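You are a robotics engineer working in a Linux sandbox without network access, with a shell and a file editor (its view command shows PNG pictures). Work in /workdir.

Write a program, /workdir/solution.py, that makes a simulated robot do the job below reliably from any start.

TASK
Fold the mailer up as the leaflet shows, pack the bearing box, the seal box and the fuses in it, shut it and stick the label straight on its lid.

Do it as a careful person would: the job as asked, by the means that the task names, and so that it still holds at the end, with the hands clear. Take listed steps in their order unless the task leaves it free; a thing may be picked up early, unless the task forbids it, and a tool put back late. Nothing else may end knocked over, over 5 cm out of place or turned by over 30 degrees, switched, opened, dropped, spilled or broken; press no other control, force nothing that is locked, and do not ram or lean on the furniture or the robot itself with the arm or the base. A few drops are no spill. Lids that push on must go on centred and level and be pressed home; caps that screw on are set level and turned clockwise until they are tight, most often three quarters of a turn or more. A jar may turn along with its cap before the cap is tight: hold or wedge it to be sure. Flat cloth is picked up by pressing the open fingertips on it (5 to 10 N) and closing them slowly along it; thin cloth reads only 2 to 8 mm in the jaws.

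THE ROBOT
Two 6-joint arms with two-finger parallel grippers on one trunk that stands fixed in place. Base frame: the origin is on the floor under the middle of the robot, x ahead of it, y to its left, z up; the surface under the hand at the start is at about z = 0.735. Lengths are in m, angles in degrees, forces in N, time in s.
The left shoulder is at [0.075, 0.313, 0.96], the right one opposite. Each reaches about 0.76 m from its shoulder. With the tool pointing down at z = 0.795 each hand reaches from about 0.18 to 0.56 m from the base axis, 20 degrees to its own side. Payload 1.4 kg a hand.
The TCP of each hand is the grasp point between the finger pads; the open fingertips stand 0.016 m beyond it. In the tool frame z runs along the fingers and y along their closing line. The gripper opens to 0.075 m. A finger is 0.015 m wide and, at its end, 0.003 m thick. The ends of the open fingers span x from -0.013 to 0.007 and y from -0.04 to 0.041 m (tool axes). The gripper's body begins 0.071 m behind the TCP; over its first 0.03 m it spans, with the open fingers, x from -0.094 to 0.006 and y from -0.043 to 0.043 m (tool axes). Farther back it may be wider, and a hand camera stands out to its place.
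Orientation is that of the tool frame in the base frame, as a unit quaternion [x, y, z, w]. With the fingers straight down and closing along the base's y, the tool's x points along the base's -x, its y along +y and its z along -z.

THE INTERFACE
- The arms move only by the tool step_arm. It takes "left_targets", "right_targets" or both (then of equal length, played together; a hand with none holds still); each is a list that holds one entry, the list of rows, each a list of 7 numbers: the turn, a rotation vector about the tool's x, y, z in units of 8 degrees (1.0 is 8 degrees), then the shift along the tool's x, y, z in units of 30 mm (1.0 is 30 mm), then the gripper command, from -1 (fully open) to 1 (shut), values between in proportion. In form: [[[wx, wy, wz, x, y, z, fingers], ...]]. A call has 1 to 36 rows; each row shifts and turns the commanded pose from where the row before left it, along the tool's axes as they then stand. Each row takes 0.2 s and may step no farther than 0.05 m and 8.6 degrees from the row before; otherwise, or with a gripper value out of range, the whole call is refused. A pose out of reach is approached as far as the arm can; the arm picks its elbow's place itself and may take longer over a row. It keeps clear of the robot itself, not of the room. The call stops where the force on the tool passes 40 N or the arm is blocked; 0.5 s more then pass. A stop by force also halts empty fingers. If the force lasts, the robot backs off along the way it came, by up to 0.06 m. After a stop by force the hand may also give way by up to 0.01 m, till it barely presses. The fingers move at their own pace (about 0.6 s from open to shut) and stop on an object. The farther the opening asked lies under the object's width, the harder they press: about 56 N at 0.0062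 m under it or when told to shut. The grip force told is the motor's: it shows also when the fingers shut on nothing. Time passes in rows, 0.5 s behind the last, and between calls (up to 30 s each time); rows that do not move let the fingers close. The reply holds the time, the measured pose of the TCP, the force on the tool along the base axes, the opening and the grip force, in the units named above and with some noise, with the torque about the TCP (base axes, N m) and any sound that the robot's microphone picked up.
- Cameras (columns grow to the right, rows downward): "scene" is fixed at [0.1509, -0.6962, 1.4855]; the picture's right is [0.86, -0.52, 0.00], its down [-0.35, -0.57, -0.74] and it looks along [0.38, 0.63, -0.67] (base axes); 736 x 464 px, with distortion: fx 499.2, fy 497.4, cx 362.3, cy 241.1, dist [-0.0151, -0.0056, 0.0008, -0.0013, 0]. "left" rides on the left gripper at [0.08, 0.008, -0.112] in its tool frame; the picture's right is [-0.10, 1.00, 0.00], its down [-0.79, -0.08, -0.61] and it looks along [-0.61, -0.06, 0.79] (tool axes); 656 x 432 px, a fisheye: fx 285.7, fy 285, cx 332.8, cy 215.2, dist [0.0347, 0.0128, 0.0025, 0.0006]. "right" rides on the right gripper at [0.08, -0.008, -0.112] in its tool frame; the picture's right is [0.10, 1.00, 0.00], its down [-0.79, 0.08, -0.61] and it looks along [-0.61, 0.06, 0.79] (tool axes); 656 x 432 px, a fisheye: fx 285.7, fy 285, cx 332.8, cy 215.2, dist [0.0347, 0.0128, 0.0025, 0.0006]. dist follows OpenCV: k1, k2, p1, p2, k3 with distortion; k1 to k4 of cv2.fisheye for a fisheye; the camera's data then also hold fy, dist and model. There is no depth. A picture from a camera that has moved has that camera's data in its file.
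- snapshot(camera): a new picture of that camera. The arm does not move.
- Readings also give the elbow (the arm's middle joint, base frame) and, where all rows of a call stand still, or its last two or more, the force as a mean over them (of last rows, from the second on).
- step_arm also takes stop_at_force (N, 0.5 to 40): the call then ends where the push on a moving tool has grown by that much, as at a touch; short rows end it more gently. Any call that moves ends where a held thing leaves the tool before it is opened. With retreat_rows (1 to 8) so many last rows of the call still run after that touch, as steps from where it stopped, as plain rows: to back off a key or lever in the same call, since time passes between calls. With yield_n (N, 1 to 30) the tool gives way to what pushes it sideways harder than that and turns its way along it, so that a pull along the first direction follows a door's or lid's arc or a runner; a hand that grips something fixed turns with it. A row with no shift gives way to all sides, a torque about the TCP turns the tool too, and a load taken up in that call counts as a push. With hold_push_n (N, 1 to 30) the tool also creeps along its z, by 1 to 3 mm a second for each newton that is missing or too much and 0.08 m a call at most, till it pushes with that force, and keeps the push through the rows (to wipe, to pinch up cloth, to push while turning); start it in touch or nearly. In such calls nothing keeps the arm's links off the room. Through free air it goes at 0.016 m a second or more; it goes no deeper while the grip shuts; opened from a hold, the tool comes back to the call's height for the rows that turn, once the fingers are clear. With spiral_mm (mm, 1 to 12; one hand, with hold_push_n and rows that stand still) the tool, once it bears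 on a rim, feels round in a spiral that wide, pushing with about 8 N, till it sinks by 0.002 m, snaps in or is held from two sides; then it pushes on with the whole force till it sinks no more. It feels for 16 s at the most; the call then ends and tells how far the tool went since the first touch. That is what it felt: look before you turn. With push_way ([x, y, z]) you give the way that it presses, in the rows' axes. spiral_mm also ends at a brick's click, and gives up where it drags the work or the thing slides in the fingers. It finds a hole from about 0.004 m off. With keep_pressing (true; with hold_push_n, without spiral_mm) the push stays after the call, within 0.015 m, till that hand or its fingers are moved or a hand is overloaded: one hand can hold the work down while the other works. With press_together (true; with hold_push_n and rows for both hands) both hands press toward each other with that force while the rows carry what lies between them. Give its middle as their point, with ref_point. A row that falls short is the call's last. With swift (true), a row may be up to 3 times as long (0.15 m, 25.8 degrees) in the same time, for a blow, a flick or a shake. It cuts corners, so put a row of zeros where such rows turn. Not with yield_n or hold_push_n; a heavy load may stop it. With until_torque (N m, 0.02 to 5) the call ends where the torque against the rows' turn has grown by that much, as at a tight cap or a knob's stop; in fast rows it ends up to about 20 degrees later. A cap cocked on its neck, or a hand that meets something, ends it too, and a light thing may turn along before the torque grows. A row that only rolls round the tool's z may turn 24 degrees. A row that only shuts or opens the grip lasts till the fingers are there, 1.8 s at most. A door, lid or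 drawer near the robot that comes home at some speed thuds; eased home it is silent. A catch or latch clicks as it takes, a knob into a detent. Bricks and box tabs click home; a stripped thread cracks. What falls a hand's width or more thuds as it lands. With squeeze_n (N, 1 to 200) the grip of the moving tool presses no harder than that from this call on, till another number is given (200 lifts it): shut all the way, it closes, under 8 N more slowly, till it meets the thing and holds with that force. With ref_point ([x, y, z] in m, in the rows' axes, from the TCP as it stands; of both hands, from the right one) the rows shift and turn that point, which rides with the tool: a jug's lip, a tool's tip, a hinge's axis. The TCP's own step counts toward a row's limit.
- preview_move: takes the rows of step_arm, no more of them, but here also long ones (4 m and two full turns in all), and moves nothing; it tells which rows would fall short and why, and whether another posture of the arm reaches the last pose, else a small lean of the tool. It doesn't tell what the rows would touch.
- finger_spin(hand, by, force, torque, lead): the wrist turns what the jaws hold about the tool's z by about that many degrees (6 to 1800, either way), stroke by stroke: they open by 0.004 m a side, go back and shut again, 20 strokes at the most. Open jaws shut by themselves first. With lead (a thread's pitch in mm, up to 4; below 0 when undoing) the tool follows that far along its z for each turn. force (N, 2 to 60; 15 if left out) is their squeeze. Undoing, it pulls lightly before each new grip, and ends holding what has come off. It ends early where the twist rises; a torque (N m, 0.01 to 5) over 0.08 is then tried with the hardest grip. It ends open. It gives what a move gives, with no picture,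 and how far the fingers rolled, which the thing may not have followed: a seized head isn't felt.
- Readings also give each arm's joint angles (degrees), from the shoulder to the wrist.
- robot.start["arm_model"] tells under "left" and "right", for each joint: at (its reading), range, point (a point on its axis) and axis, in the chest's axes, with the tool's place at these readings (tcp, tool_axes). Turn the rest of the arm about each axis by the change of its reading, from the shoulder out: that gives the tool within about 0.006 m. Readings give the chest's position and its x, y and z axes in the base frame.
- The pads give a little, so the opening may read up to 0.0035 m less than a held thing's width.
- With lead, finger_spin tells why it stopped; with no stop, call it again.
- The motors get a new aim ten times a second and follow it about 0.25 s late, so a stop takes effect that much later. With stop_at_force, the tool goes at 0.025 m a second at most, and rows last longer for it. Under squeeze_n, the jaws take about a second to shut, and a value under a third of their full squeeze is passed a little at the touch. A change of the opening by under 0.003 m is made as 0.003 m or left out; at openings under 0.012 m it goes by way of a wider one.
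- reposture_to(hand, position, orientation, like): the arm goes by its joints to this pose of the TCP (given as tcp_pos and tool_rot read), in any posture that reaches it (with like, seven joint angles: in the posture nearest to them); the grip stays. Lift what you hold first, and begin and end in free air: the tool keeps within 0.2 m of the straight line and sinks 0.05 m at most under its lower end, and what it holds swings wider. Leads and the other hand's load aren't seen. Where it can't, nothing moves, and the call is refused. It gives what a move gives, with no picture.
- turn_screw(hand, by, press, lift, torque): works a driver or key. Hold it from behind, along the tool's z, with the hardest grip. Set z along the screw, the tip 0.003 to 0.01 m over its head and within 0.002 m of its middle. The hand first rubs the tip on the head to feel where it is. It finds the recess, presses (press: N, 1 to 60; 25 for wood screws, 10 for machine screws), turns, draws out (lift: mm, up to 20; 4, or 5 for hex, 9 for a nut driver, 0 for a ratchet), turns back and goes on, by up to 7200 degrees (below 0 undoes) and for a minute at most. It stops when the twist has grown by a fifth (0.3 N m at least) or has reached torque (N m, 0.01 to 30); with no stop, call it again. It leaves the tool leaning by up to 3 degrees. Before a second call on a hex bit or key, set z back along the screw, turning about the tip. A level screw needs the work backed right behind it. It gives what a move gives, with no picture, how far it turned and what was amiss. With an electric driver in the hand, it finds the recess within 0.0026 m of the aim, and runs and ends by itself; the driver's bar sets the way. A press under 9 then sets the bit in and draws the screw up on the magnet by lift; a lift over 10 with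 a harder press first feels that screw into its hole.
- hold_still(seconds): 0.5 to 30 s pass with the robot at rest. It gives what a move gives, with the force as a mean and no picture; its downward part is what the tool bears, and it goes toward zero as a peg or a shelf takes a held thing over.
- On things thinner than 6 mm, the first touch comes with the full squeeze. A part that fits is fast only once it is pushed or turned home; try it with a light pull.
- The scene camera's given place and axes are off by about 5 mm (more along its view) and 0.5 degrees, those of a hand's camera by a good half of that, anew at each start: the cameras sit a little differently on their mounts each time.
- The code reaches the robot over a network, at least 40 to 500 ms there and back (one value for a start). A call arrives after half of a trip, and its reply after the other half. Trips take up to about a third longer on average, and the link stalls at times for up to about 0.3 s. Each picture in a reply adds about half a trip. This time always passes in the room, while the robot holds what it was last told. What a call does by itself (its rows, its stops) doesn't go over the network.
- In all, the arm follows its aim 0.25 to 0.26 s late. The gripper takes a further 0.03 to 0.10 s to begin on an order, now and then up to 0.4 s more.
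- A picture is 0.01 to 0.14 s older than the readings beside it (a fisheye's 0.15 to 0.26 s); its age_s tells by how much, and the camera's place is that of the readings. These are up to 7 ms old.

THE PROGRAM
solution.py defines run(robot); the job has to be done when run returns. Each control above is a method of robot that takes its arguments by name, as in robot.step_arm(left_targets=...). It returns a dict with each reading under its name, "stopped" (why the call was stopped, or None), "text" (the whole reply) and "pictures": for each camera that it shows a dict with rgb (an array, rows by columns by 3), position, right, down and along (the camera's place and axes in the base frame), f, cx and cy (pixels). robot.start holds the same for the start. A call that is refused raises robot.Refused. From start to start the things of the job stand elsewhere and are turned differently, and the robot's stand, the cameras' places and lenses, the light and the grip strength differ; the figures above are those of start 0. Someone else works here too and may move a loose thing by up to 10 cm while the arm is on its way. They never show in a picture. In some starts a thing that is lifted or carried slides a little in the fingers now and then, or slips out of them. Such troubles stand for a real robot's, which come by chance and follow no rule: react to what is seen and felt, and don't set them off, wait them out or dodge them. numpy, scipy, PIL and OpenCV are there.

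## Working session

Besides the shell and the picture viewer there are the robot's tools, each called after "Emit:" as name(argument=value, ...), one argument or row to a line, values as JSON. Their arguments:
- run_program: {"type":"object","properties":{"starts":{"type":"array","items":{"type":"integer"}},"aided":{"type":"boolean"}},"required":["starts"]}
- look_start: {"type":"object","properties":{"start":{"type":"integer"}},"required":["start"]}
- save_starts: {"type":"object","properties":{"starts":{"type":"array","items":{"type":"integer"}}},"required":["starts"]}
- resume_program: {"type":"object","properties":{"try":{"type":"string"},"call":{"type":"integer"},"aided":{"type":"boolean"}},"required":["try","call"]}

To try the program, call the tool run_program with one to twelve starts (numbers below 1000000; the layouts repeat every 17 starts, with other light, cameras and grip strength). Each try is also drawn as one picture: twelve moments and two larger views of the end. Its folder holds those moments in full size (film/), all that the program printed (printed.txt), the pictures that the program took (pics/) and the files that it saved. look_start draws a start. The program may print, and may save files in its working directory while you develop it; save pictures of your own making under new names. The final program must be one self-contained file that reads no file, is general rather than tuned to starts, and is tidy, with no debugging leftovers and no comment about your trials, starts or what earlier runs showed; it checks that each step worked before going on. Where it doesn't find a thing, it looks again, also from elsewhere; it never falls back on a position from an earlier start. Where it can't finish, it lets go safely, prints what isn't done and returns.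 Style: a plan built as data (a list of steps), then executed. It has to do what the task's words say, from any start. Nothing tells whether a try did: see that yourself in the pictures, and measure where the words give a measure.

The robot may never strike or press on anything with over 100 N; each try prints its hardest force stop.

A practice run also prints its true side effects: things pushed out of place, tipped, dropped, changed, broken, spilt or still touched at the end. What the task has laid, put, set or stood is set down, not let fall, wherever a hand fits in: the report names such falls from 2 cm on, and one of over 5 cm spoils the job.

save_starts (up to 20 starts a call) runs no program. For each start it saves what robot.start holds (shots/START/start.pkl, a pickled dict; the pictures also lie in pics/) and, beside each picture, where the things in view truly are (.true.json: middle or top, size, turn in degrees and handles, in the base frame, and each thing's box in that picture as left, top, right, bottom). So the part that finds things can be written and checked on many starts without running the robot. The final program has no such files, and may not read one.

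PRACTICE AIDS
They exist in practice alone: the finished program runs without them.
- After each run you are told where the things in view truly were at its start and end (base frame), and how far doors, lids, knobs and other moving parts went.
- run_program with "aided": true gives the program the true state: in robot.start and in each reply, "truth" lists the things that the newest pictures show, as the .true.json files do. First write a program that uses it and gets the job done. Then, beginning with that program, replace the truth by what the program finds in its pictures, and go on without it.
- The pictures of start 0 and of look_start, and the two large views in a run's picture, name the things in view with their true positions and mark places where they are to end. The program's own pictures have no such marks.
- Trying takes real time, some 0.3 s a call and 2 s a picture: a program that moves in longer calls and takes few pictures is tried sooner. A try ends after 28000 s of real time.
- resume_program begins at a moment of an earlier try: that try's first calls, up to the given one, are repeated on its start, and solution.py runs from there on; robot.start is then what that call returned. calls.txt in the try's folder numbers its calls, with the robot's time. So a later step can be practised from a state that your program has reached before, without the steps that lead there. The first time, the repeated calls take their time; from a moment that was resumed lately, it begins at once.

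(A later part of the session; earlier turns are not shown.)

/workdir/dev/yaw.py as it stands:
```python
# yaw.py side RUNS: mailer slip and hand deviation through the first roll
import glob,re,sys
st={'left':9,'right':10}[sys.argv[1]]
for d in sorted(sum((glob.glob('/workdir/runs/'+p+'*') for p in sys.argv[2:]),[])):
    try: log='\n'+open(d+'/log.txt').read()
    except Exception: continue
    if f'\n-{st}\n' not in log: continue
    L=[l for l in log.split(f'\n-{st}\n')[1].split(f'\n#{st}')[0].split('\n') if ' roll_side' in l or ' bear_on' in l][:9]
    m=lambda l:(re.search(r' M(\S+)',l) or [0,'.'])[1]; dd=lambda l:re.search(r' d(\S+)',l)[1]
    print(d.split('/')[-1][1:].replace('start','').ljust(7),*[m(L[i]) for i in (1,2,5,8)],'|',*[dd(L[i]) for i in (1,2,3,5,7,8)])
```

```bash
cd /workdir; W=1800 ./lga 095; python dev/walls.py 095; python dev/yaw.py left 095
```

```text
== 095_start209
# survey[63] M-2,2,0 dz-1,-1 edge 278 #0 fw=19 #1 fw=89 lfe=-21 rfe=-21 #2 rbe=17 #3 rbe=82 #4 bw=42 lbe=88 #5 lfe=89 #6 rfe=81 #7 row=16 #8 low=16 gl[292] row=4(17) >>[304] !CLICKS #9 low=90 >>[330] !CLICKS insp[338] rfe=90(100) rwt=84(55) riw=96(64) #10 row=90 #11 bb@-3,41,11,88 t0 #12 sb@20,-24,16,89 t0 saw[405] f:-6,1,0,1 #13 f@-22,-31,13,-1 t0 #14 rlw=94 #15 llw=94 #16 tf=52 #17 l=92 #18 l=92 #19 l@-2,3,58,0 t2 #20 l=91 l@-2,3,58,0 t2 
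== 095_start210
# survey[63] M-2,0,-0 dz-1,-1 edge 278 #0 fw=25 #1 fw=91 lfe=-27 rfe=-27 #2 rbe=18 #3 rbe=81 #4 bw=42 lbe=88 #5 lfe=89 #6 rfe=80 #7 row=15 #8 low=15 gl[280] row=5(15) >>[291] !CLICKS #9 low=90 gl[304] M-2,-4,1 >>[316] !CLICKS insp[324] rfe=90(81) #10 row=90 #11 bb@2,38,11,89 t0 #12 sb@19,-28,16,89 t0 #13 f@-20,-31,13,0 t0 #14 rlw=94 #15 llw=95 #16 tf=51 >>[466] STOP r2 (right): the held thing left the tool #17 l=92 #18 l=92 #19 l@2,-1,59,-1 t2 #20 l=91 l@2,-1,58,-1 t2 
== 095_start211
# survey[63] M-2,-1,-0 dz0,-0 edge 228 #0 fw=26 #1 fw=94 lfe=-39 rfe=-39 #2 rbe=17 #3 rbe=82 #4 bw=42 lbe=86 gl[276] rbe=82(75) #5 lfe=89 #6 rfe=80 #7 row=15 #8 low=16 gl[336] row=2(15) >>[348] !CLICKS #9 low=90 >>[384] !CLICKS insp[392] rbe=90(97) rwt=82(55) riw=98(71) #10 row=90 #11 bb@-1,40,11,0 t0 #12 sb@19,-25,16,0 t0 saw[468] f:5,-1,0,2 #13 f@-25,-32,13,0 t0 #14 rlw=94 #15 llw=94 gl[518] !the mailer has moved #16 tf=51 >>[556] STOP r3 (right): the held thing left the tool #17 l=92 #18 l=92 #19 l@1,0,58,0 t2 #20 l=91 l@1,-1,58,0 t2 
== 095_start212
# survey[63] M-2,0,1 dz-1,-0 edge 183 #0 fw=18 #1 fw=88 lfe=-17 rfe=-17 #2 rbe=18 #3 rbe=82 #4 bw=42 lbe=86 #5 lfe=89 #6 rfe=80 #7 row=16 #8 low=16 gl[288] row=3(16) >>[300] !CLICKS #9 low=90 >>[336] !CLICKS insp[344] rwt=82(55) riw=98(71) #10 row=90 #11 bb@0,40,11,-90 t0 saw[371] sb:5,-2,0,-2 #12 sb@23,-26,16,-1 t0 saw[410] f:-6,2,0,1 #13 f@-23,-30,13,0 t0 #14 rlw=94 #15 llw=94 gl[469] M-1,-5,-1 #16 tf=53 >>[504] STOP r2 (right): the held thing left the tool #17 l=92 #18 l=92 #19 l@-3,-2,58,-1 t2 #20 l=91 l@-1,-1,58,0 t2 
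== 095_start213
# survey[63] M1,1,-0 dz0,0 edge 178 #0 fw=19 #1 fw=90 lfe=-24 rfe=-24 #2 rbe=17 #3 rbe=84 #4 bw=40 lbe=89 #5 lfe=90 #6 rfe=82 #7 row=15 #8 low=16 gl[349] row=4(16) >>[361] !CLICKS #9 low=90 >>[401] !CLICKS insp[409] rwt=82(55) riw=97(68) #10 row=90 #11 bb@0,41,11,0 t0 #12 sb@23,-26,16,-90 t0 saw[476] f:6,-2,0,1 #13 f@-20,-31,13,0 t0 #14 rlw=96 #15 llw=96 #16 tf=51 #17 l=92 #18 l=92 #19 l@-3,-1,59,-1 t2 #20 l=91 l@-3,-1,58,-1 t2 
== 095_start214
# survey[63] M-3,-1,-0 dz0,-1 edge 328 #0 fw=13 insp[141] M5,1,1 rfe=-1(92) #1 fw=65 lfe=-1 rfe=-1 gl[143] rfe=-1(93) fw=65(89) !the left hand has missed the card #2 rbe=13 gl[182] lbe=0(-7) insp[193] lbe=0(-8) #3 rbe=80 #4 bw=41 lbe=86 #5 lfe=87 #6 rfe=81 >>[294] !thud, thud insp[346] # STOPPED the mailer cannot be made out 
== 095_start215
# survey[64] M3,3,1 dz0,-0 edge 273 #0 fw=28 #1 fw=91 lfe=-27 rfe=-27 #2 rbe=18 #3 rbe=84 #4 bw=42 lbe=90 #5 lfe=91 #6 rfe=82 #7 row=16 #8 low=15 gl[293] row=3(17) >>[304] !CLICKS insp[311] lfe=90(80) #9 low=90 >>[328] !CLICKS insp[335] rwt=80(55) riw=99(66) #10 row=90 #11 bb@2,40,11,-90 t0 saw[376] sb:6,0,0,-3 #12 sb@25,-23,16,-1 t0 saw[430] f:-5,2,0,0 #13 f@-23,-29,13,0 t0 #14 rlw=95 #15 llw=95 #16 tf=53 insp[527] l=92(102) #17 l=92 gl[529] l=92(103) #18 l=92 #19 l@1,1,58,-1 t2 #20 l=91 l@1,1,58,-1 t2 
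== 095_start216
# survey[63] M2,-3,-0 dz0,-0 edge 178 #0 fw=18 #1 fw=91 lfe=-28 rfe=-28 #2 rbe=14 #3 rbe=82 #4 bw=41 lbe=89 #5 lfe=90 #6 rfe=80 #7 row=16 #8 low=15 gl[261] row=2(17) >>[272] !CLICKS #9 low=90 >>[307] !CLICKS insp[315] rwt=81(55) riw=98(67) #10 row=90 #11 bb@6,37,11,89 t0 #12 sb@26,-28,16,90 t0 #13 f@-23,-31,13,0 t0 #14 rlw=94 #15 llw=95 #16 tf=51 #17 l=92 #18 l=92 gl[487] l=92(100) gl[489] l=92(102) saw[513] l:6,0,0,1 #19 l@-1,-2,58,-1 t2 #20 l=91 l@-1,-2,58,-1 t2 
== 095_start221
# survey[63] M1,-2,-0 dz0,-1 edge 228 #0 fw=19 #1 fw=93 lfe=-33 rfe=-33 #2 rbe=24 #3 rbe=85 #4 bw=42 lbe=91 #5 lfe=91 #6 rfe=81 #7 row=15 #8 low=16 gl[274] row=5(15) >>[285] !CLICKS insp[292] lfe=90(80) #9 low=90 >>[319] !CLICKS insp[326] rfe=90(97) rwt=81(55) riw=98(65) #10 row=90 #11 bb@0,39,11,-1 t0 #12 sb@22,-25,16,-1 t0 saw[392] f:-6,-1,0,3 #13 f@-20,-31,13,0 t0 #14 rlw=95 #15 llw=95 gl[442] M0,-6,-1 #16 tf=52 insp[479] tf=88(77) #17 l=92 #18 l=92 #19 l@2,0,58,0 t2 #20 l=91 l@2,0,58,0 t2 
== 095_start222
# survey[63] M-8,0,-0 dz0,-1 edge 188 #0 fw=24 #1 fw=88 lfe=-19 rfe=-19 #2 rbe=17 #3 rbe=84 #4 bw=41 lbe=86 #5 lfe=90 #6 rfe=80 #7 row=15 #8 low=16 gl[286] row=2(17) insp[324] liw=1(10) gl[326] liw=1(10) >>[342] !CLICKS #9 low=90 >>[368] !CLICKS insp[376] rwt=82(55) riw=97(66) #10 row=90 #11 bb@1,40,11,89 t0 #12 sb@25,-25,16,0 t0 saw[442] f:-5,2,0,-1 #13 f@-21,-33,13,0 t0 #14 rlw=94 #15 llw=95 gl[492] M-1,-6,-1 #16 tf=52 #17 l=92 insp[537] l=92(101) #18 l=92 gl[539] l=92(103) gl[541] l=92(102) gl[554] l=91(98) #19 l@-5,-3,58,0 t2 #20 l=91 l@-3,-3,58,0 t2 
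95_209  sw 89 fw 88.7 (89) 88.7 - - | bw 40.5 (40) 91.7 91.7 - - | ears 88 87 top 99 tries 1
95_210  sw 91 fw 88.2 (87) 88.2 - - | bw 40.3 (39) 91.5 91.5 - - | ears 89 87 top 100 tries 1
95_211  sw 94 fw 90.7 (90) 90.7 - - | bw 40.1 (39) 92.0 92.1 - - | ears 88 85 top 98 tries 1
95_212  sw 88 fw 87.9 (88) - - - | bw 40.0 (39) 91.9 91.9 - - | ears 89 86 top 99 tries 1
95_213  sw 90 fw 88.6 (88) - - - | bw 39.1 (38) 91.8 91.8 - - | ears 89 88 top 93 tries 1
95_215  sw 91 fw 88.6 (88) - - - | bw 40.4 (39) 92.0 92.0 - - | ears 89 90 top 99 tries 1
95_216  sw 91 fw 88.5 (88) - - - | bw 39.6 (38) 92.2 92.2 - - | ears 90 88 top 99 tries 1
95_221  sw 93 fw 88.6 (88) - - - | bw 40.6 (39) 91.5 91.5 - - | ears 89 90 top 98 tries 1
95_222  sw 88 fw 86.8 (87) - - - | bw 39.8 (38) 92.1 92.1 - - | ears 89 85 top 3 tries 2
95_209  . -3,-1,2 -3,-2,2 -4,-2,2 | 2,-3,2 -3,-4,3 -2,-6,5 3,-3,-5 4,-3,2 6,-3,0
95_210  . . . . | 2,-5,3 0,-10,3 1,-8,7 9,-2,-3 7,-2,6 8,-2,3
95_211  . . -3,-3,2 -4,-3,2 | -1,-1,1 -4,-1,1 -3,-3,4 2,-2,-6 3,-2,1 5,-3,-1
95_212  . -3,-4,1 -4,-5,2 -4,-5,2 | 0,-5,5 -5,-8,6 -4,-9,9 3,-3,-1 1,-4,7 5,-5,2
95_213  . -2,-1,2 -4,-3,3 -4,-3,3 | -4,-5,6 -8,-6,7 -7,-6,8 -4,0,2 -1,-2,10 1,-2,-1
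95_215  . . . . | 3,-3,3 0,-4,4 1,-6,6 5,-2,-3 6,-4,3 7,-3,1
95_216  . -2,0,2 -3,-2,3 -3,-1,3 | 0,-3,1 -3,-4,2 -3,-8,5 2,-4,-5 2,-2,2 2,-3,-2
95_221  . . -4,-2,1 -4,-2,1 | 1,-4,3 0,-5,5 0,-5,5 3,-2,-5 1,-1,2 3,-2,-0
95_222  . -2,-16,3 -7,-13,6 -9,-12,6 | 2,4,-1 -5,11,-12 -5,8,-13 -18,32,-44 -8,15,-14 -7,29,-9
```

```bash
cd /workdir && ls && ./lg 095_start214 | cut -c1-400 | head -120
```

```text
dev
lg
lga
lgr
lgs
mk.py
mk.sh
pics
runs
shots
solution.py
src
start0
tf
tmp
== 095_start214
# survey[63] M-3,-1,-0 dz0,-1 edge 328 #0[95] @383,-116,16 fw=13 insp[141] M5,1,1 rfe=-1(92) #1[141] @389,-74,9 fw=65 lfe=-1 rfe=-1 glance[143] rfe=-1(93) fw=65(89) !the left hand has missed the card #2[180] @392,-67,10 rbe=13 glance[182] lbe=0(-7) insp[193] lbe=0(-8) #3[208] @392,19,9 rbe=80 #4[252] @388,-53,-8 bw=41 lbe=86 #5[272] @384,-52,-7 lfe=87 #6[288] @384,-56,-8 rfe=81 >>[294] !thud, thud
```

```bash
cd /workdir && wc -l src/*.py && cat src/k_plan.py
```

```text
   124 src/a_geom.py
   104 src/b_arm.py
   116 src/c_mailer.py
   132 src/d_room.py
   209 src/e_motion.py
   123 src/f_bench.py
   275 src/g_camera.py
   300 src/h_sight.py
   694 src/i_card.py
   211 src/j_pack.py
    97 src/k_plan.py
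  2385 total


# ---------------------------------------------------------------- the plan

@dataclass
class Step:
    """An action and how to tell that it has worked."""
    name: str
    action: Callable
    folds: dict = field(default_factory=dict)  # the least and most degrees at which it must leave these creases
    check: Callable = None                     # any further check
    fixes: dict = field(default_factory=dict)  # the folds that no longer change after it
    tries: int = 4
    rehearsal: Callable = None                 # the part of the action that takes room at the mailer, if not all
    place: tuple = (370, -65)                  # where the mailer stands best for it
    mishaps: list = ()                         # folds that a failed try may leave

    def is_done(self, bench):
        return (all(low <= bench.mailer.folds[name] <= high for name, (low, high) in self.folds.items())
                and (self.check is None or self.check(bench)))


BoxStep = partial(Step, place=(400, -50))
ANY, LIFTED, SQUARE, SHUT = (-90, 180), (11, 110), (68, 110), (87, 110)
PREPARATIONS = [calibrate, survey, feel_table]
PLAN = [
    Step("lift the front wall", lift_front_wall, {"front wall": LIFTED}, tries=6),
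    Step("fold the front wall up", sweep_front_wall,
         {"front wall": (86.5, 110), "left front ear": ANY, "right front ear": ANY}, tries=6),
    Step("lift the right back ear", lift_right_back_ear, {"right back ear": LIFTED}, tries=6),
    Step("fold the right back ear in", fold_right_back_ear, {"right back ear": SQUARE}),
    Step("fold the back wall up, its left ear in", fold_back_wall, {"back wall": (31, 110), "left back ear": SQUARE}),
    *(Step(f"fold the {side} front ear in", partial(fold_front_ear, hand=side), {side + " front ear": SQUARE})
      for side in ("left", "right")),
    *(Step(f"crease the {side} side", partial(crease_side, hand=side), {side + " outer wall": LIFTED})
      for side in ("right", "left")),
    *(BoxStep(f"lock the {side} side wall", partial(lock_side, hand=side), {side + " outer wall": (78, 110)},
              check=partial(is_locked, side=side), fixes={**side_wall(side), "front wall": 89}, tries=8,
              mishaps=[side_wall(side, *folds) for folds in ((50, 35, 70), (50, 55, 52), (15, 0, 0))])
      for side in ("left", "right")),
    *(BoxStep("pack the " + name, partial(pack, name=name), check=partial(is_packed, name=name), tries=8,
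              rehearsal=partial(reach_berth, name=name))
      for name in ITEMS),
    *(BoxStep(f"fold the {side} lid wing", partial(fold_wing, hand=side), {side + " lid wing": (85, 125)},
              fixes={side + " lid wing": 95})
      for side in ("right", "left")),
    BoxStep("fold the tuck flap", fold_tuck_flap, {"tuck flap": (42, 110)}),
    BoxStep("tuck the lid in", tuck_lid_in, {"lid": (70, 110)}, fixes={"tuck flap": 90, "back wall": 91}),
    BoxStep("press the lid home", press_lid, {"lid": SHUT}),
    BoxStep("lay the label on the lid", stick_label, check=is_labelled, rehearsal=lay_label),
    BoxStep("press the label on", smooth_label, {"lid": SHUT}, check=is_labelled),
]


def back_off(bench):
    """Puts back what a hand carries, takes all push off the hands, opens them and draws them back."""
    hands = bench.hands
    for hand in HANDS:
        with suppress(Trouble):
            if len(hands.arms[hand].load):
                bench.go(hand, bench.way_back[0])
                bench.lead(hand, *bench.way_back)
        with suppress(Trouble):
            now = hands.state(hand).pushing(NO_FORCE)
            bench.unload(hand)
            if Obstacles(bench.solids()).gaps(hand_balls(now.pose, now.opening)).min() < 25:
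                opened = now.opened(min(now.opening + 16, FULL_OPENING)).moved(3 * UP)
                bench.lead(hand, now.moved(3 * UP), opened, opened, opened.drawn_back(40).moved(10 * UP))


def carry_out(bench, step):
    for bench.attempt in range(step.tries):
        try:
            make_room(bench, step.rehearsal or step.action, step.place)
            step.action(bench)
        except SETBACKS as trouble:
            print(f"{step.name}: {trouble}")
            back_off(bench)
        inspect(bench, step.folds, step.mishaps)
        if step.is_done(bench):
            bench.mailer = bench.mailer.folded(step.fixes).doubting(step.fixes, 0.3)
            bench.fixed.update(step.fixes)
            return
    raise Trouble(f"it did not work in {step.tries} tries")


def run(robot):
    bench, to_do = Bench(robot), list(PLAN)
    try:
        for prepare in PREPARATIONS:
            prepare(bench)
        while to_do:
            carry_out(bench, to_do[0])
            del to_do[0]
    except SETBACKS as trouble:
        back_off(bench)
        print(f"Stopped, because {trouble}. Not done: {'; '.join(step.name for step in to_do)}.")
```

```bash
cd /workdir && sed -n 1,330p src/i_card.py
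```

```text
# ---------------------------------------------------------------- handling card

def side_wall(side, outer=90, top=81, inner=99):
    """The folds of a side wall that is rolled over its ears; it holds up the back wall only once it is locked."""
    folds = {"front ear": 90, "back ear": 90, "outer wall": outer, "wall top": top, "inner wall": inner}
    return {"back wall": max(outer, 48), **{f"{side} {name}": angle for name, angle in folds.items()}}


OPEN_BOX = Mailer(np.eye(4)).folded({"front wall": 90, **side_wall("left"), **side_wall("right")})


class Grip(namedtuple("Grip", "hand panel pose")):
    """Where a hand holds a panel."""

    def on(self, mailer):
        return Aim(mailer.panels[self.panel] @ self.pose, 0)


def grip_on(hand, panel, point, **lean):
    """The grip that has this place, mirrored to the hand's side, and this lean in the open box."""
    in_the_box = pose(tool(hand, **lean), np.multiply(point, [1, SIDE[hand], 1]))
    return Grip(hand, panel, inverse(OPEN_BOX.panels[panel]) @ in_the_box)


class Hinge:
    """Places round a crease, told by the angle of its panel, the radius and the distance behind the panel."""

    def __init__(self, bench, crease, along):
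        point, self.axis = crease_line(crease)
        self.bench, self.crease, self.point = bench, crease, point + along * np.abs(self.axis)
        self.outward = np.array([*PANELS[crease].outward, 0.0])

    def frame(self, angle):
        """Its x runs outward along the panel and its z the way that the panel folds."""
        R = rot(self.axis * np.radians(angle)) @ axes(UP, self.outward)
        return self.bench.mailer.panels[PANELS[self.crease].parent] @ pose(R, self.point)

    def aim(self, R, angle, radius, behind, opening=0, push=0, inward=0, pad=0):
        frame = self.frame(angle)
        return aim_in(frame, frame[:3, :3].T @ self.bench.mailer.frame[:3, :3] @ R, [radius, 0, -behind],
                      opening, [-inward, 0, push], pad)


def arc(begin, end, step=5.8):
    return np.linspace(begin, end, 2 + int(abs(end - begin) / step))[1:]


def tip_drop(R):
    """How far the lowest corner of a fingertip lies under its middle."""
    return max(-6 * R[2, 0], 9 * R[2, 0])


def hold_down(bench, hand, point, force, look=True, **lean):
    """Presses on a point of the mailer. No look is needed where the other hand is at the mailer already."""
    R = tool(hand, **lean)
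    bench.go(hand, bench.aim(R, point + (tip_drop(R) + 20) * UP))
    if look:
        bench.glance(*HANDS)
    spot = bench.aim(R, point + tip_drop(R) * UP)
    bench.lead(hand, spot, spot.moved(-2 * UP), spot.moved(-3 * UP), spot.pushing(-force * UP), pace=4)


def lift_off(bench, hand, by=40):
    aim = bench.hands.aims[hand].pushing(NO_FORCE)
    bench.lead(hand, aim, aim.moved(by * UP), pace=10)


def braced(bench, hand, way, pace=4, share=0.5):
    """Leads one hand while the other, which holds the mailer down, leans against its push."""
    holder = bench.hands.aims[OTHER[hand]]
    leaning = [holder.pushing([*-share * aim.force[:2], holder.force[2]]) for aim in way]
    bench.hands.move(pace, **{hand: way, OTHER[hand]: leaning})


def close_on_card(bench, hand, *way):
    bench.lead(hand, *way, *[way[-1].opened(0)] * 3, squeeze=200)
    if not 1.2 < bench.hands.opening(hand) < 12:
        raise Trouble(f"the {hand} hand has missed the card")


def take_hold(bench, grip, opening=40, folds=None):
    """Grips a panel; the folds named are those that the jaws will straighten."""
    arrive(bench, grip.hand, grip.on(bench.mailer.folded(folds or {})).opened(opening).drawn_back(40).moved(12 * UP))
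    bench.expect(folds or {})
    close_on_card(bench, grip.hand, grip.on(bench.mailer).opened(opening))


def bear_down(bench, hand, force):
    bench.lead(hand, bench.hands.aims[hand].pushing(-force * UP))


def let_go(bench, hand, opening=26):
    aim = bench.hands.aims[hand].pushing(NO_FORCE)
    bench.lead(hand, aim, *[aim.opened(opening)] * 2, aim.opened(opening).drawn_back(35).moved(15 * UP))


def hold_front_wall(bench, hand, force):
    take_hold(bench, grip_on(hand, "front wall", [-56.5, 51, 39], yaw=90, out=45), 30)
    bear_down(bench, hand, force)


# ---------------------------------------------------------------- placing the mailer

PLACES = [pose(rot_z(turn), [x, y, TABLE]) for x, y, turn in product(
    range(300, 481, 10), range(-245, 116, 15), (-45, -30, -20, -10, 0, 10, 20, 30, 45))]
HALF_SPOTS = (("base", 0, 60), ("{} outer wall", 0, 125), ("{} inner wall", 0, 185), ("back wall", 85, 70),
              ("{} back ear", 85, 115), ("front wall", -85, 70), ("{} front ear", -85, 115), ("lid", 170, 60))
PRESS_SPOTS = [(panel.format(side), (u, SIDE[side] * v, CARD / 2)) for side in HANDS for panel, u, v in HALF_SPOTS]


class Rehearsal(Bench):
    """Stands in for the bench and its hands, and only notes where an action leads the hands round the mailer."""

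    def __init__(self, bench, action):
        self.mailer, self.label_lean, self.hands = bench.mailer, bench.label_lean, self
        self.aims, self.noted = dict(bench.hands.aims), {hand: [] for hand in HANDS}
        self.fixed, self.locked, self.attempt, self.clicks = set(), set(), 0, 0
        action(self)

    def move(self, pace=None, squeeze=None, **ways):
        for hand, way in ways.items():
            self.aims[hand] = way[-1]
            self.noted[hand] += [aim._replace(pose=inverse(self.mailer.frame) @ aim.pose) for aim in way]

    def go(self, hand, aim):
        self.lead(hand, aim)

    def state(self, hand):
        return self.aims[hand]

    def opening(self, hand):
        return 3 * CARD

    def wait(self, seconds):
        pass

    def glance(self, *cameras):
        pass

    def unload(self, hand):
        pass

    def swept_balls(self):
        balls = np.vstack([hand_balls(aim.pose, aim.opening) for aims in self.noted.values() for aim in aims])
        return balls[np.unique(balls // 12, axis=0, return_index=True)[1]]

    def pressed_points(self):
        return [aim.point for aims in self.noted.values() for aim in aims if aim.force[2] < -8]

    def key_aims(self):
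        """A few aims of each hand that differ most."""
        marks = [[0, 0, 0], [-44, 0, -250], CAMERA_PLACE]
        return [(hand, aims[i]) for hand, aims in self.noted.items() if aims
                for i in spread_out([np.append(carry(aim.pose, marks), 10 * aim.force) for aim in aims], 10)]


def rim_balls(mailer):
    """Points along the edges of the mailer, in its own frame."""
    solids = mailer.placed(np.eye(4)).solids().values()
    points = np.vstack([carry(T, prism_edges(tuple(corners), CARD)[0][::4]) for T, corners, _ in solids])
    return np.column_stack([points, np.zeros(len(points))])


def better_place(bench, action, wanted):
    """A place for the mailer where the hands have more room and reach for this action, or None if it stands well."""
    rehearsal, obstacles = Rehearsal(bench, action), bench.surroundings("table")
    keys, balls = rehearsal.key_aims(), np.vstack([rim_balls(bench.mailer), rehearsal.swept_balls()])
    on_the_table = np.vstack([[-50, 0, 0], *rehearsal.pressed_points()])

    def remoteness(frame):
        return np.linalg.norm([1.5 * (frame[0, 3] - wanted[0]), frame[1, 3] - wanted[1], 4 * heading(frame)])

    def cost(frame, bound=np.inf):
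        gaps = np.append(obstacles.gaps(carry_balls(frame, balls)), np.inf)
        brink, leeway = carry(frame, on_the_table)[:, 0].min() - bench.table_edge, np.inf

        def total():
            room = np.array([*gaps, brink + 10, 1.8 * leeway])
            return remoteness(frame) + (0.8 * (18 - room).clip(0) ** 2 + 8 * (4 - room).clip(0) ** 2).sum()

        for i, (hand, aim) in enumerate(keys):
            if total() >= bound:
                keys.insert(0, keys.pop(max(i - 1, 0)))
                break
            arm, (q, miss) = bench.hands.arms[hand], bench.posture(hand, frame @ aim.pose)
            pushing = q + bench.hands.levers(hand, q, aim) @ aim.force / JOINT_STIFFNESS
            arm_gaps = [*obstacles.gaps(arm_balls(arm, q, aim.opening)), body_gap(arm, pushing, aim.opening)]
            gaps = np.minimum(gaps, arm_gaps)
            leeway = min(leeway, arm.leeway(q) - miss)
        return total()

    best, bound = None, 0.8 * cost(bench.mailer.frame) - 35
    for frame in sorted(PLACES, key=remoteness):
        if remoteness(frame) < bound and (value := cost(frame, bound)) < bound:
            best, bound = frame, value
    return best


def free_way(bench, goal):
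    """The frames through which the mailer slides to a place without brushing anything."""
    begin, rim, obstacles = bench.mailer.frame, rim_balls(bench.mailer), bench.surroundings("table")

    def way(turned, x, y):
        via = pose(between(begin, goal, turned)[:3, :3], between(begin, goal, 0.5)[:3, 3] + [x, y, 0])
        return [between(a, b, t) for a, b in ((begin, via), (via, goal)) for t in (0.25, 0.5, 0.75, 1)]

    def gaps(frame):
        return np.append(obstacles.gaps(carry_balls(frame, rim)), frame[0, 3] - bench.table_edge - 30)

    def rating(detour):
        lack = sum((enough - gaps(frame)).clip(0).sum() for frame in way(*detour))
        return -lack - 0.1 * np.hypot(*detour[1:]) - 4 * abs(detour[0] - 0.5)

    enough = np.minimum(gaps(begin), gaps(goal)).clip(None, 12)
    return way(*max(product((0, 0.5, 1), range(-75, 76, 25), range(-75, 76, 25)), key=rating))


def touch_at(hand, frame, spot, force=NO_FORCE):
    R = tool(hand, out=22, back=5)
    return Aim(pose(R, carry(frame, spot) + tip_drop(R) * UP), 0, force)


def press_spots(bench, frames):
    """Where the hands can best press on the blank or the shut lid, with the mailer at each of these frames."""
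    obstacles, panels = bench.surroundings("table"), bench.mailer.placed(np.eye(4)).panels

    def rating(hand, spot, frame):
        aim, handy = touch_at(hand, frame, spot), [375, frame[1, 3] + SIDE[hand] * 135, TABLE]
        room = min(bench.ease(hand, aim, obstacles), aim.point[0] - bench.table_edge - 10, 20)
        return room - 0.1 * np.linalg.norm(aim.point - handy)

    spots = [(panel, carry(panels[panel], spot) + CARD / 2 * UP) for panel, spot in PRESS_SPOTS]
    flat = [spot for panel, spot in spots if (panel == "lid" if bench.mailer.folds["lid"] > 60 else spot[2] < 8)]
    left, right = (np.min([[rating(hand, spot, frame) for spot in flat] for frame in frames], axis=0) for hand in HANDS)
    across = np.min([np.subtract.outer(y, y) for y in (carry(frame, flat)[:, 1] for frame in frames)], axis=0)
    pair = np.unravel_index(np.argmax(np.add.outer(left, right) + np.minimum(across, 70)), across.shape)
    return {hand: flat[i] for hand, i in zip(HANDS, pair)}


def feel_table(bench):
    """The pictures do not tell how long the fingers are, so each hand touches the blank."""
    touches = []
    for hand, spot in press_spots(bench, [bench.mailer.frame]).items():
        arm, aim = bench.hands.arms[hand], touch_at(hand, bench.mailer.frame, spot)
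        bench.go(hand, aim.moved(25 * UP))
        bench.lead(hand, aim, *[aim.moved(-4 * UP).pushing(-5 * UP)] * 2)
        touches.append((arm, bench.hands.link_angles(hand), aim.point[2]))
        lift_off(bench, hand)
    adjust_errors(bench, touches)


def slide_mailer(bench, goal):
    """Presses on the blank or the shut lid with both hands and slides it to a place, turning it by 45 at most."""
    begin, hands = bench.mailer.frame, bench.hands
    goal = pose(between(begin, goal, 45 / max(apart(begin, goal)[1], 45))[:3, :3], goal[:3, 3])
    spots = press_spots(bench, [begin, *free_way(bench, goal)[3::4]])

    def way(hand, frames):
        at, points = partial(touch_at, hand, spot=spots[hand]), [carry(frame, spots[hand]) for frame in frames]
        drags = [3 * step / (np.linalg.norm(step) + 0.2) - 6 * UP for step in np.diff(points, axis=0)]
        sliding = [at(frame, force=drag) for frame, drag in zip(frames, [drags[0], *drags])]
        return [at(frames[0]), at(frames[0], force=-6 * UP), *sliding]

    for hand, spot in spots.items():
        arrive(bench, hand, touch_at(hand, bench.mailer.frame, spot).moved(25 * UP))
    frames = [bench.mailer.frame, *free_way(bench, goal)]
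    hands.move(5, **{hand: way(hand, frames) for hand in HANDS})
    for _ in range(2):
        hands.move(5, **{hand: [aim.pushing([*hands.state(hand).force[:2].clip(-6, 6), -6])] * 2
                         for hand, aim in hands.aims.items()})
    bench.mailer = bench.mailer.placed(goal)
    hands.move(5, **{hand: [aim.pushing(-6 * UP), aim.pushing(NO_FORCE), aim.pushing(NO_FORCE).moved(30 * UP)]
                     for hand, aim in hands.aims.items()})


def pull_mailer(bench, goal):
    """Takes the mailer by its front wall and slides it to a place."""
    grips = [grip_on(hand, "front wall", [-56.5, 40, 39], yaw=90, out=35) for hand in HANDS]
    obstacles = bench.surroundings()
    grip = max(grips, key=lambda grip: min(bench.ease(grip.hand, grip.on(bench.mailer.placed(frame)), obstacles)
                                           for frame in (bench.mailer.frame, goal)))
    take_hold(bench, grip, 30)
    bench.lead(grip.hand, *[grip.on(bench.mailer.placed(frame)) for frame in (*free_way(bench, goal), goal)], pace=8)
    bench.mailer = bench.mailer.placed(goal)
    let_go(bench, grip.hand)


def make_room(bench, action, wanted):
    """Moves the mailer to where the hands can work at it. With its lid half shut it offers no hold."""
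    for _ in range(0 if 20 < bench.mailer.folds["lid"] < 80 else 4):
        goal, folds = better_place(bench, action, wanted), bench.mailer.folds
        if goal is None or np.less(apart(goal, bench.mailer.frame), (8, 4)).all():
            return
        move_mailer = pull_mailer if folds["front wall"] > 60 > folds["lid"] else slide_mailer
        move_mailer(bench, goal)
        inspect(bench)


# ---------------------------------------------------------------- folding

def pinch_up(bench, hand, crease, along, width, lean, press, squeeze):
    """Lifts a panel off the table: one fingertip stands in its crease, one clamps its edge, and the hand tips."""
    hinge, upright = Hinge(bench, crease, along), tool(hand, **lean)
    pad, wide = -np.sign(upright[:, 1] @ hinge.outward), min(width + 15, 72)
    span = width * cosd(bench.mailer.folds[crease])

    def at(angle, gap, opening, force, inward=2, up=0, share=1):
        R, slant = rot(hinge.axis * np.radians(angle - 3.5)) @ upright, min(angle / 3, 18)
        aim = bench.aim(R, hinge.point - inward * hinge.outward + (CARD / 2 + tip_drop(R) + up) * UP, gap,
                        force * (hinge.outward * sind(slant) - UP * cosd(slant)), pad)
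        return aim._replace(opening=opening, pad=share * pad * gap / opening)

    def clamped(angle, share):
        return at(angle, span + 2, span - 11, share * press)

    hold_down(bench, OTHER[hand], [32, -SIDE[hand] * 86, CARD], 13, out=38)
    arrive(bench, hand, at(0, wide, wide, 0, 8, 35))
    sinking = [at(0, wide, wide, 0, 8, up) for up in (6, 3, 0, -3)]
    bench.lead(hand, *sinking, at(0, wide, wide, 10, 8, share=0.5), pace=6)
    bench.lead(hand, *[at(0, span + 8, span - 5, 10, 8, share=0.5)] * 3, pace=10, squeeze=4)
    bench.lead(hand, at(0, span + 8, span - 5, press, 8, share=0.7), pace=10)
    bench.lead(hand, *[at(0, span + 2, span - 11, press, share=0.7)] * 2, pace=10,
               squeeze=squeeze * (1, 1.25, 1.5, 0.85)[bench.attempt % 4])
    bench.lead(hand, *[clamped(angle, np.interp(angle, [25, 60], [1, 0.6])) for angle in [*arc(0, 44), 44, 44]], pace=7)
    opened = at(22, span + 8, span + 8, 0, 3)
    bench.lead(hand, clamped(33, 0.6), clamped(22, 0.3), opened, opened, at(13, 70, 70, 0, 6, 45), pace=6)
    bench.expect({crease: 18})
    lift_off(bench, OTHER[hand])
```

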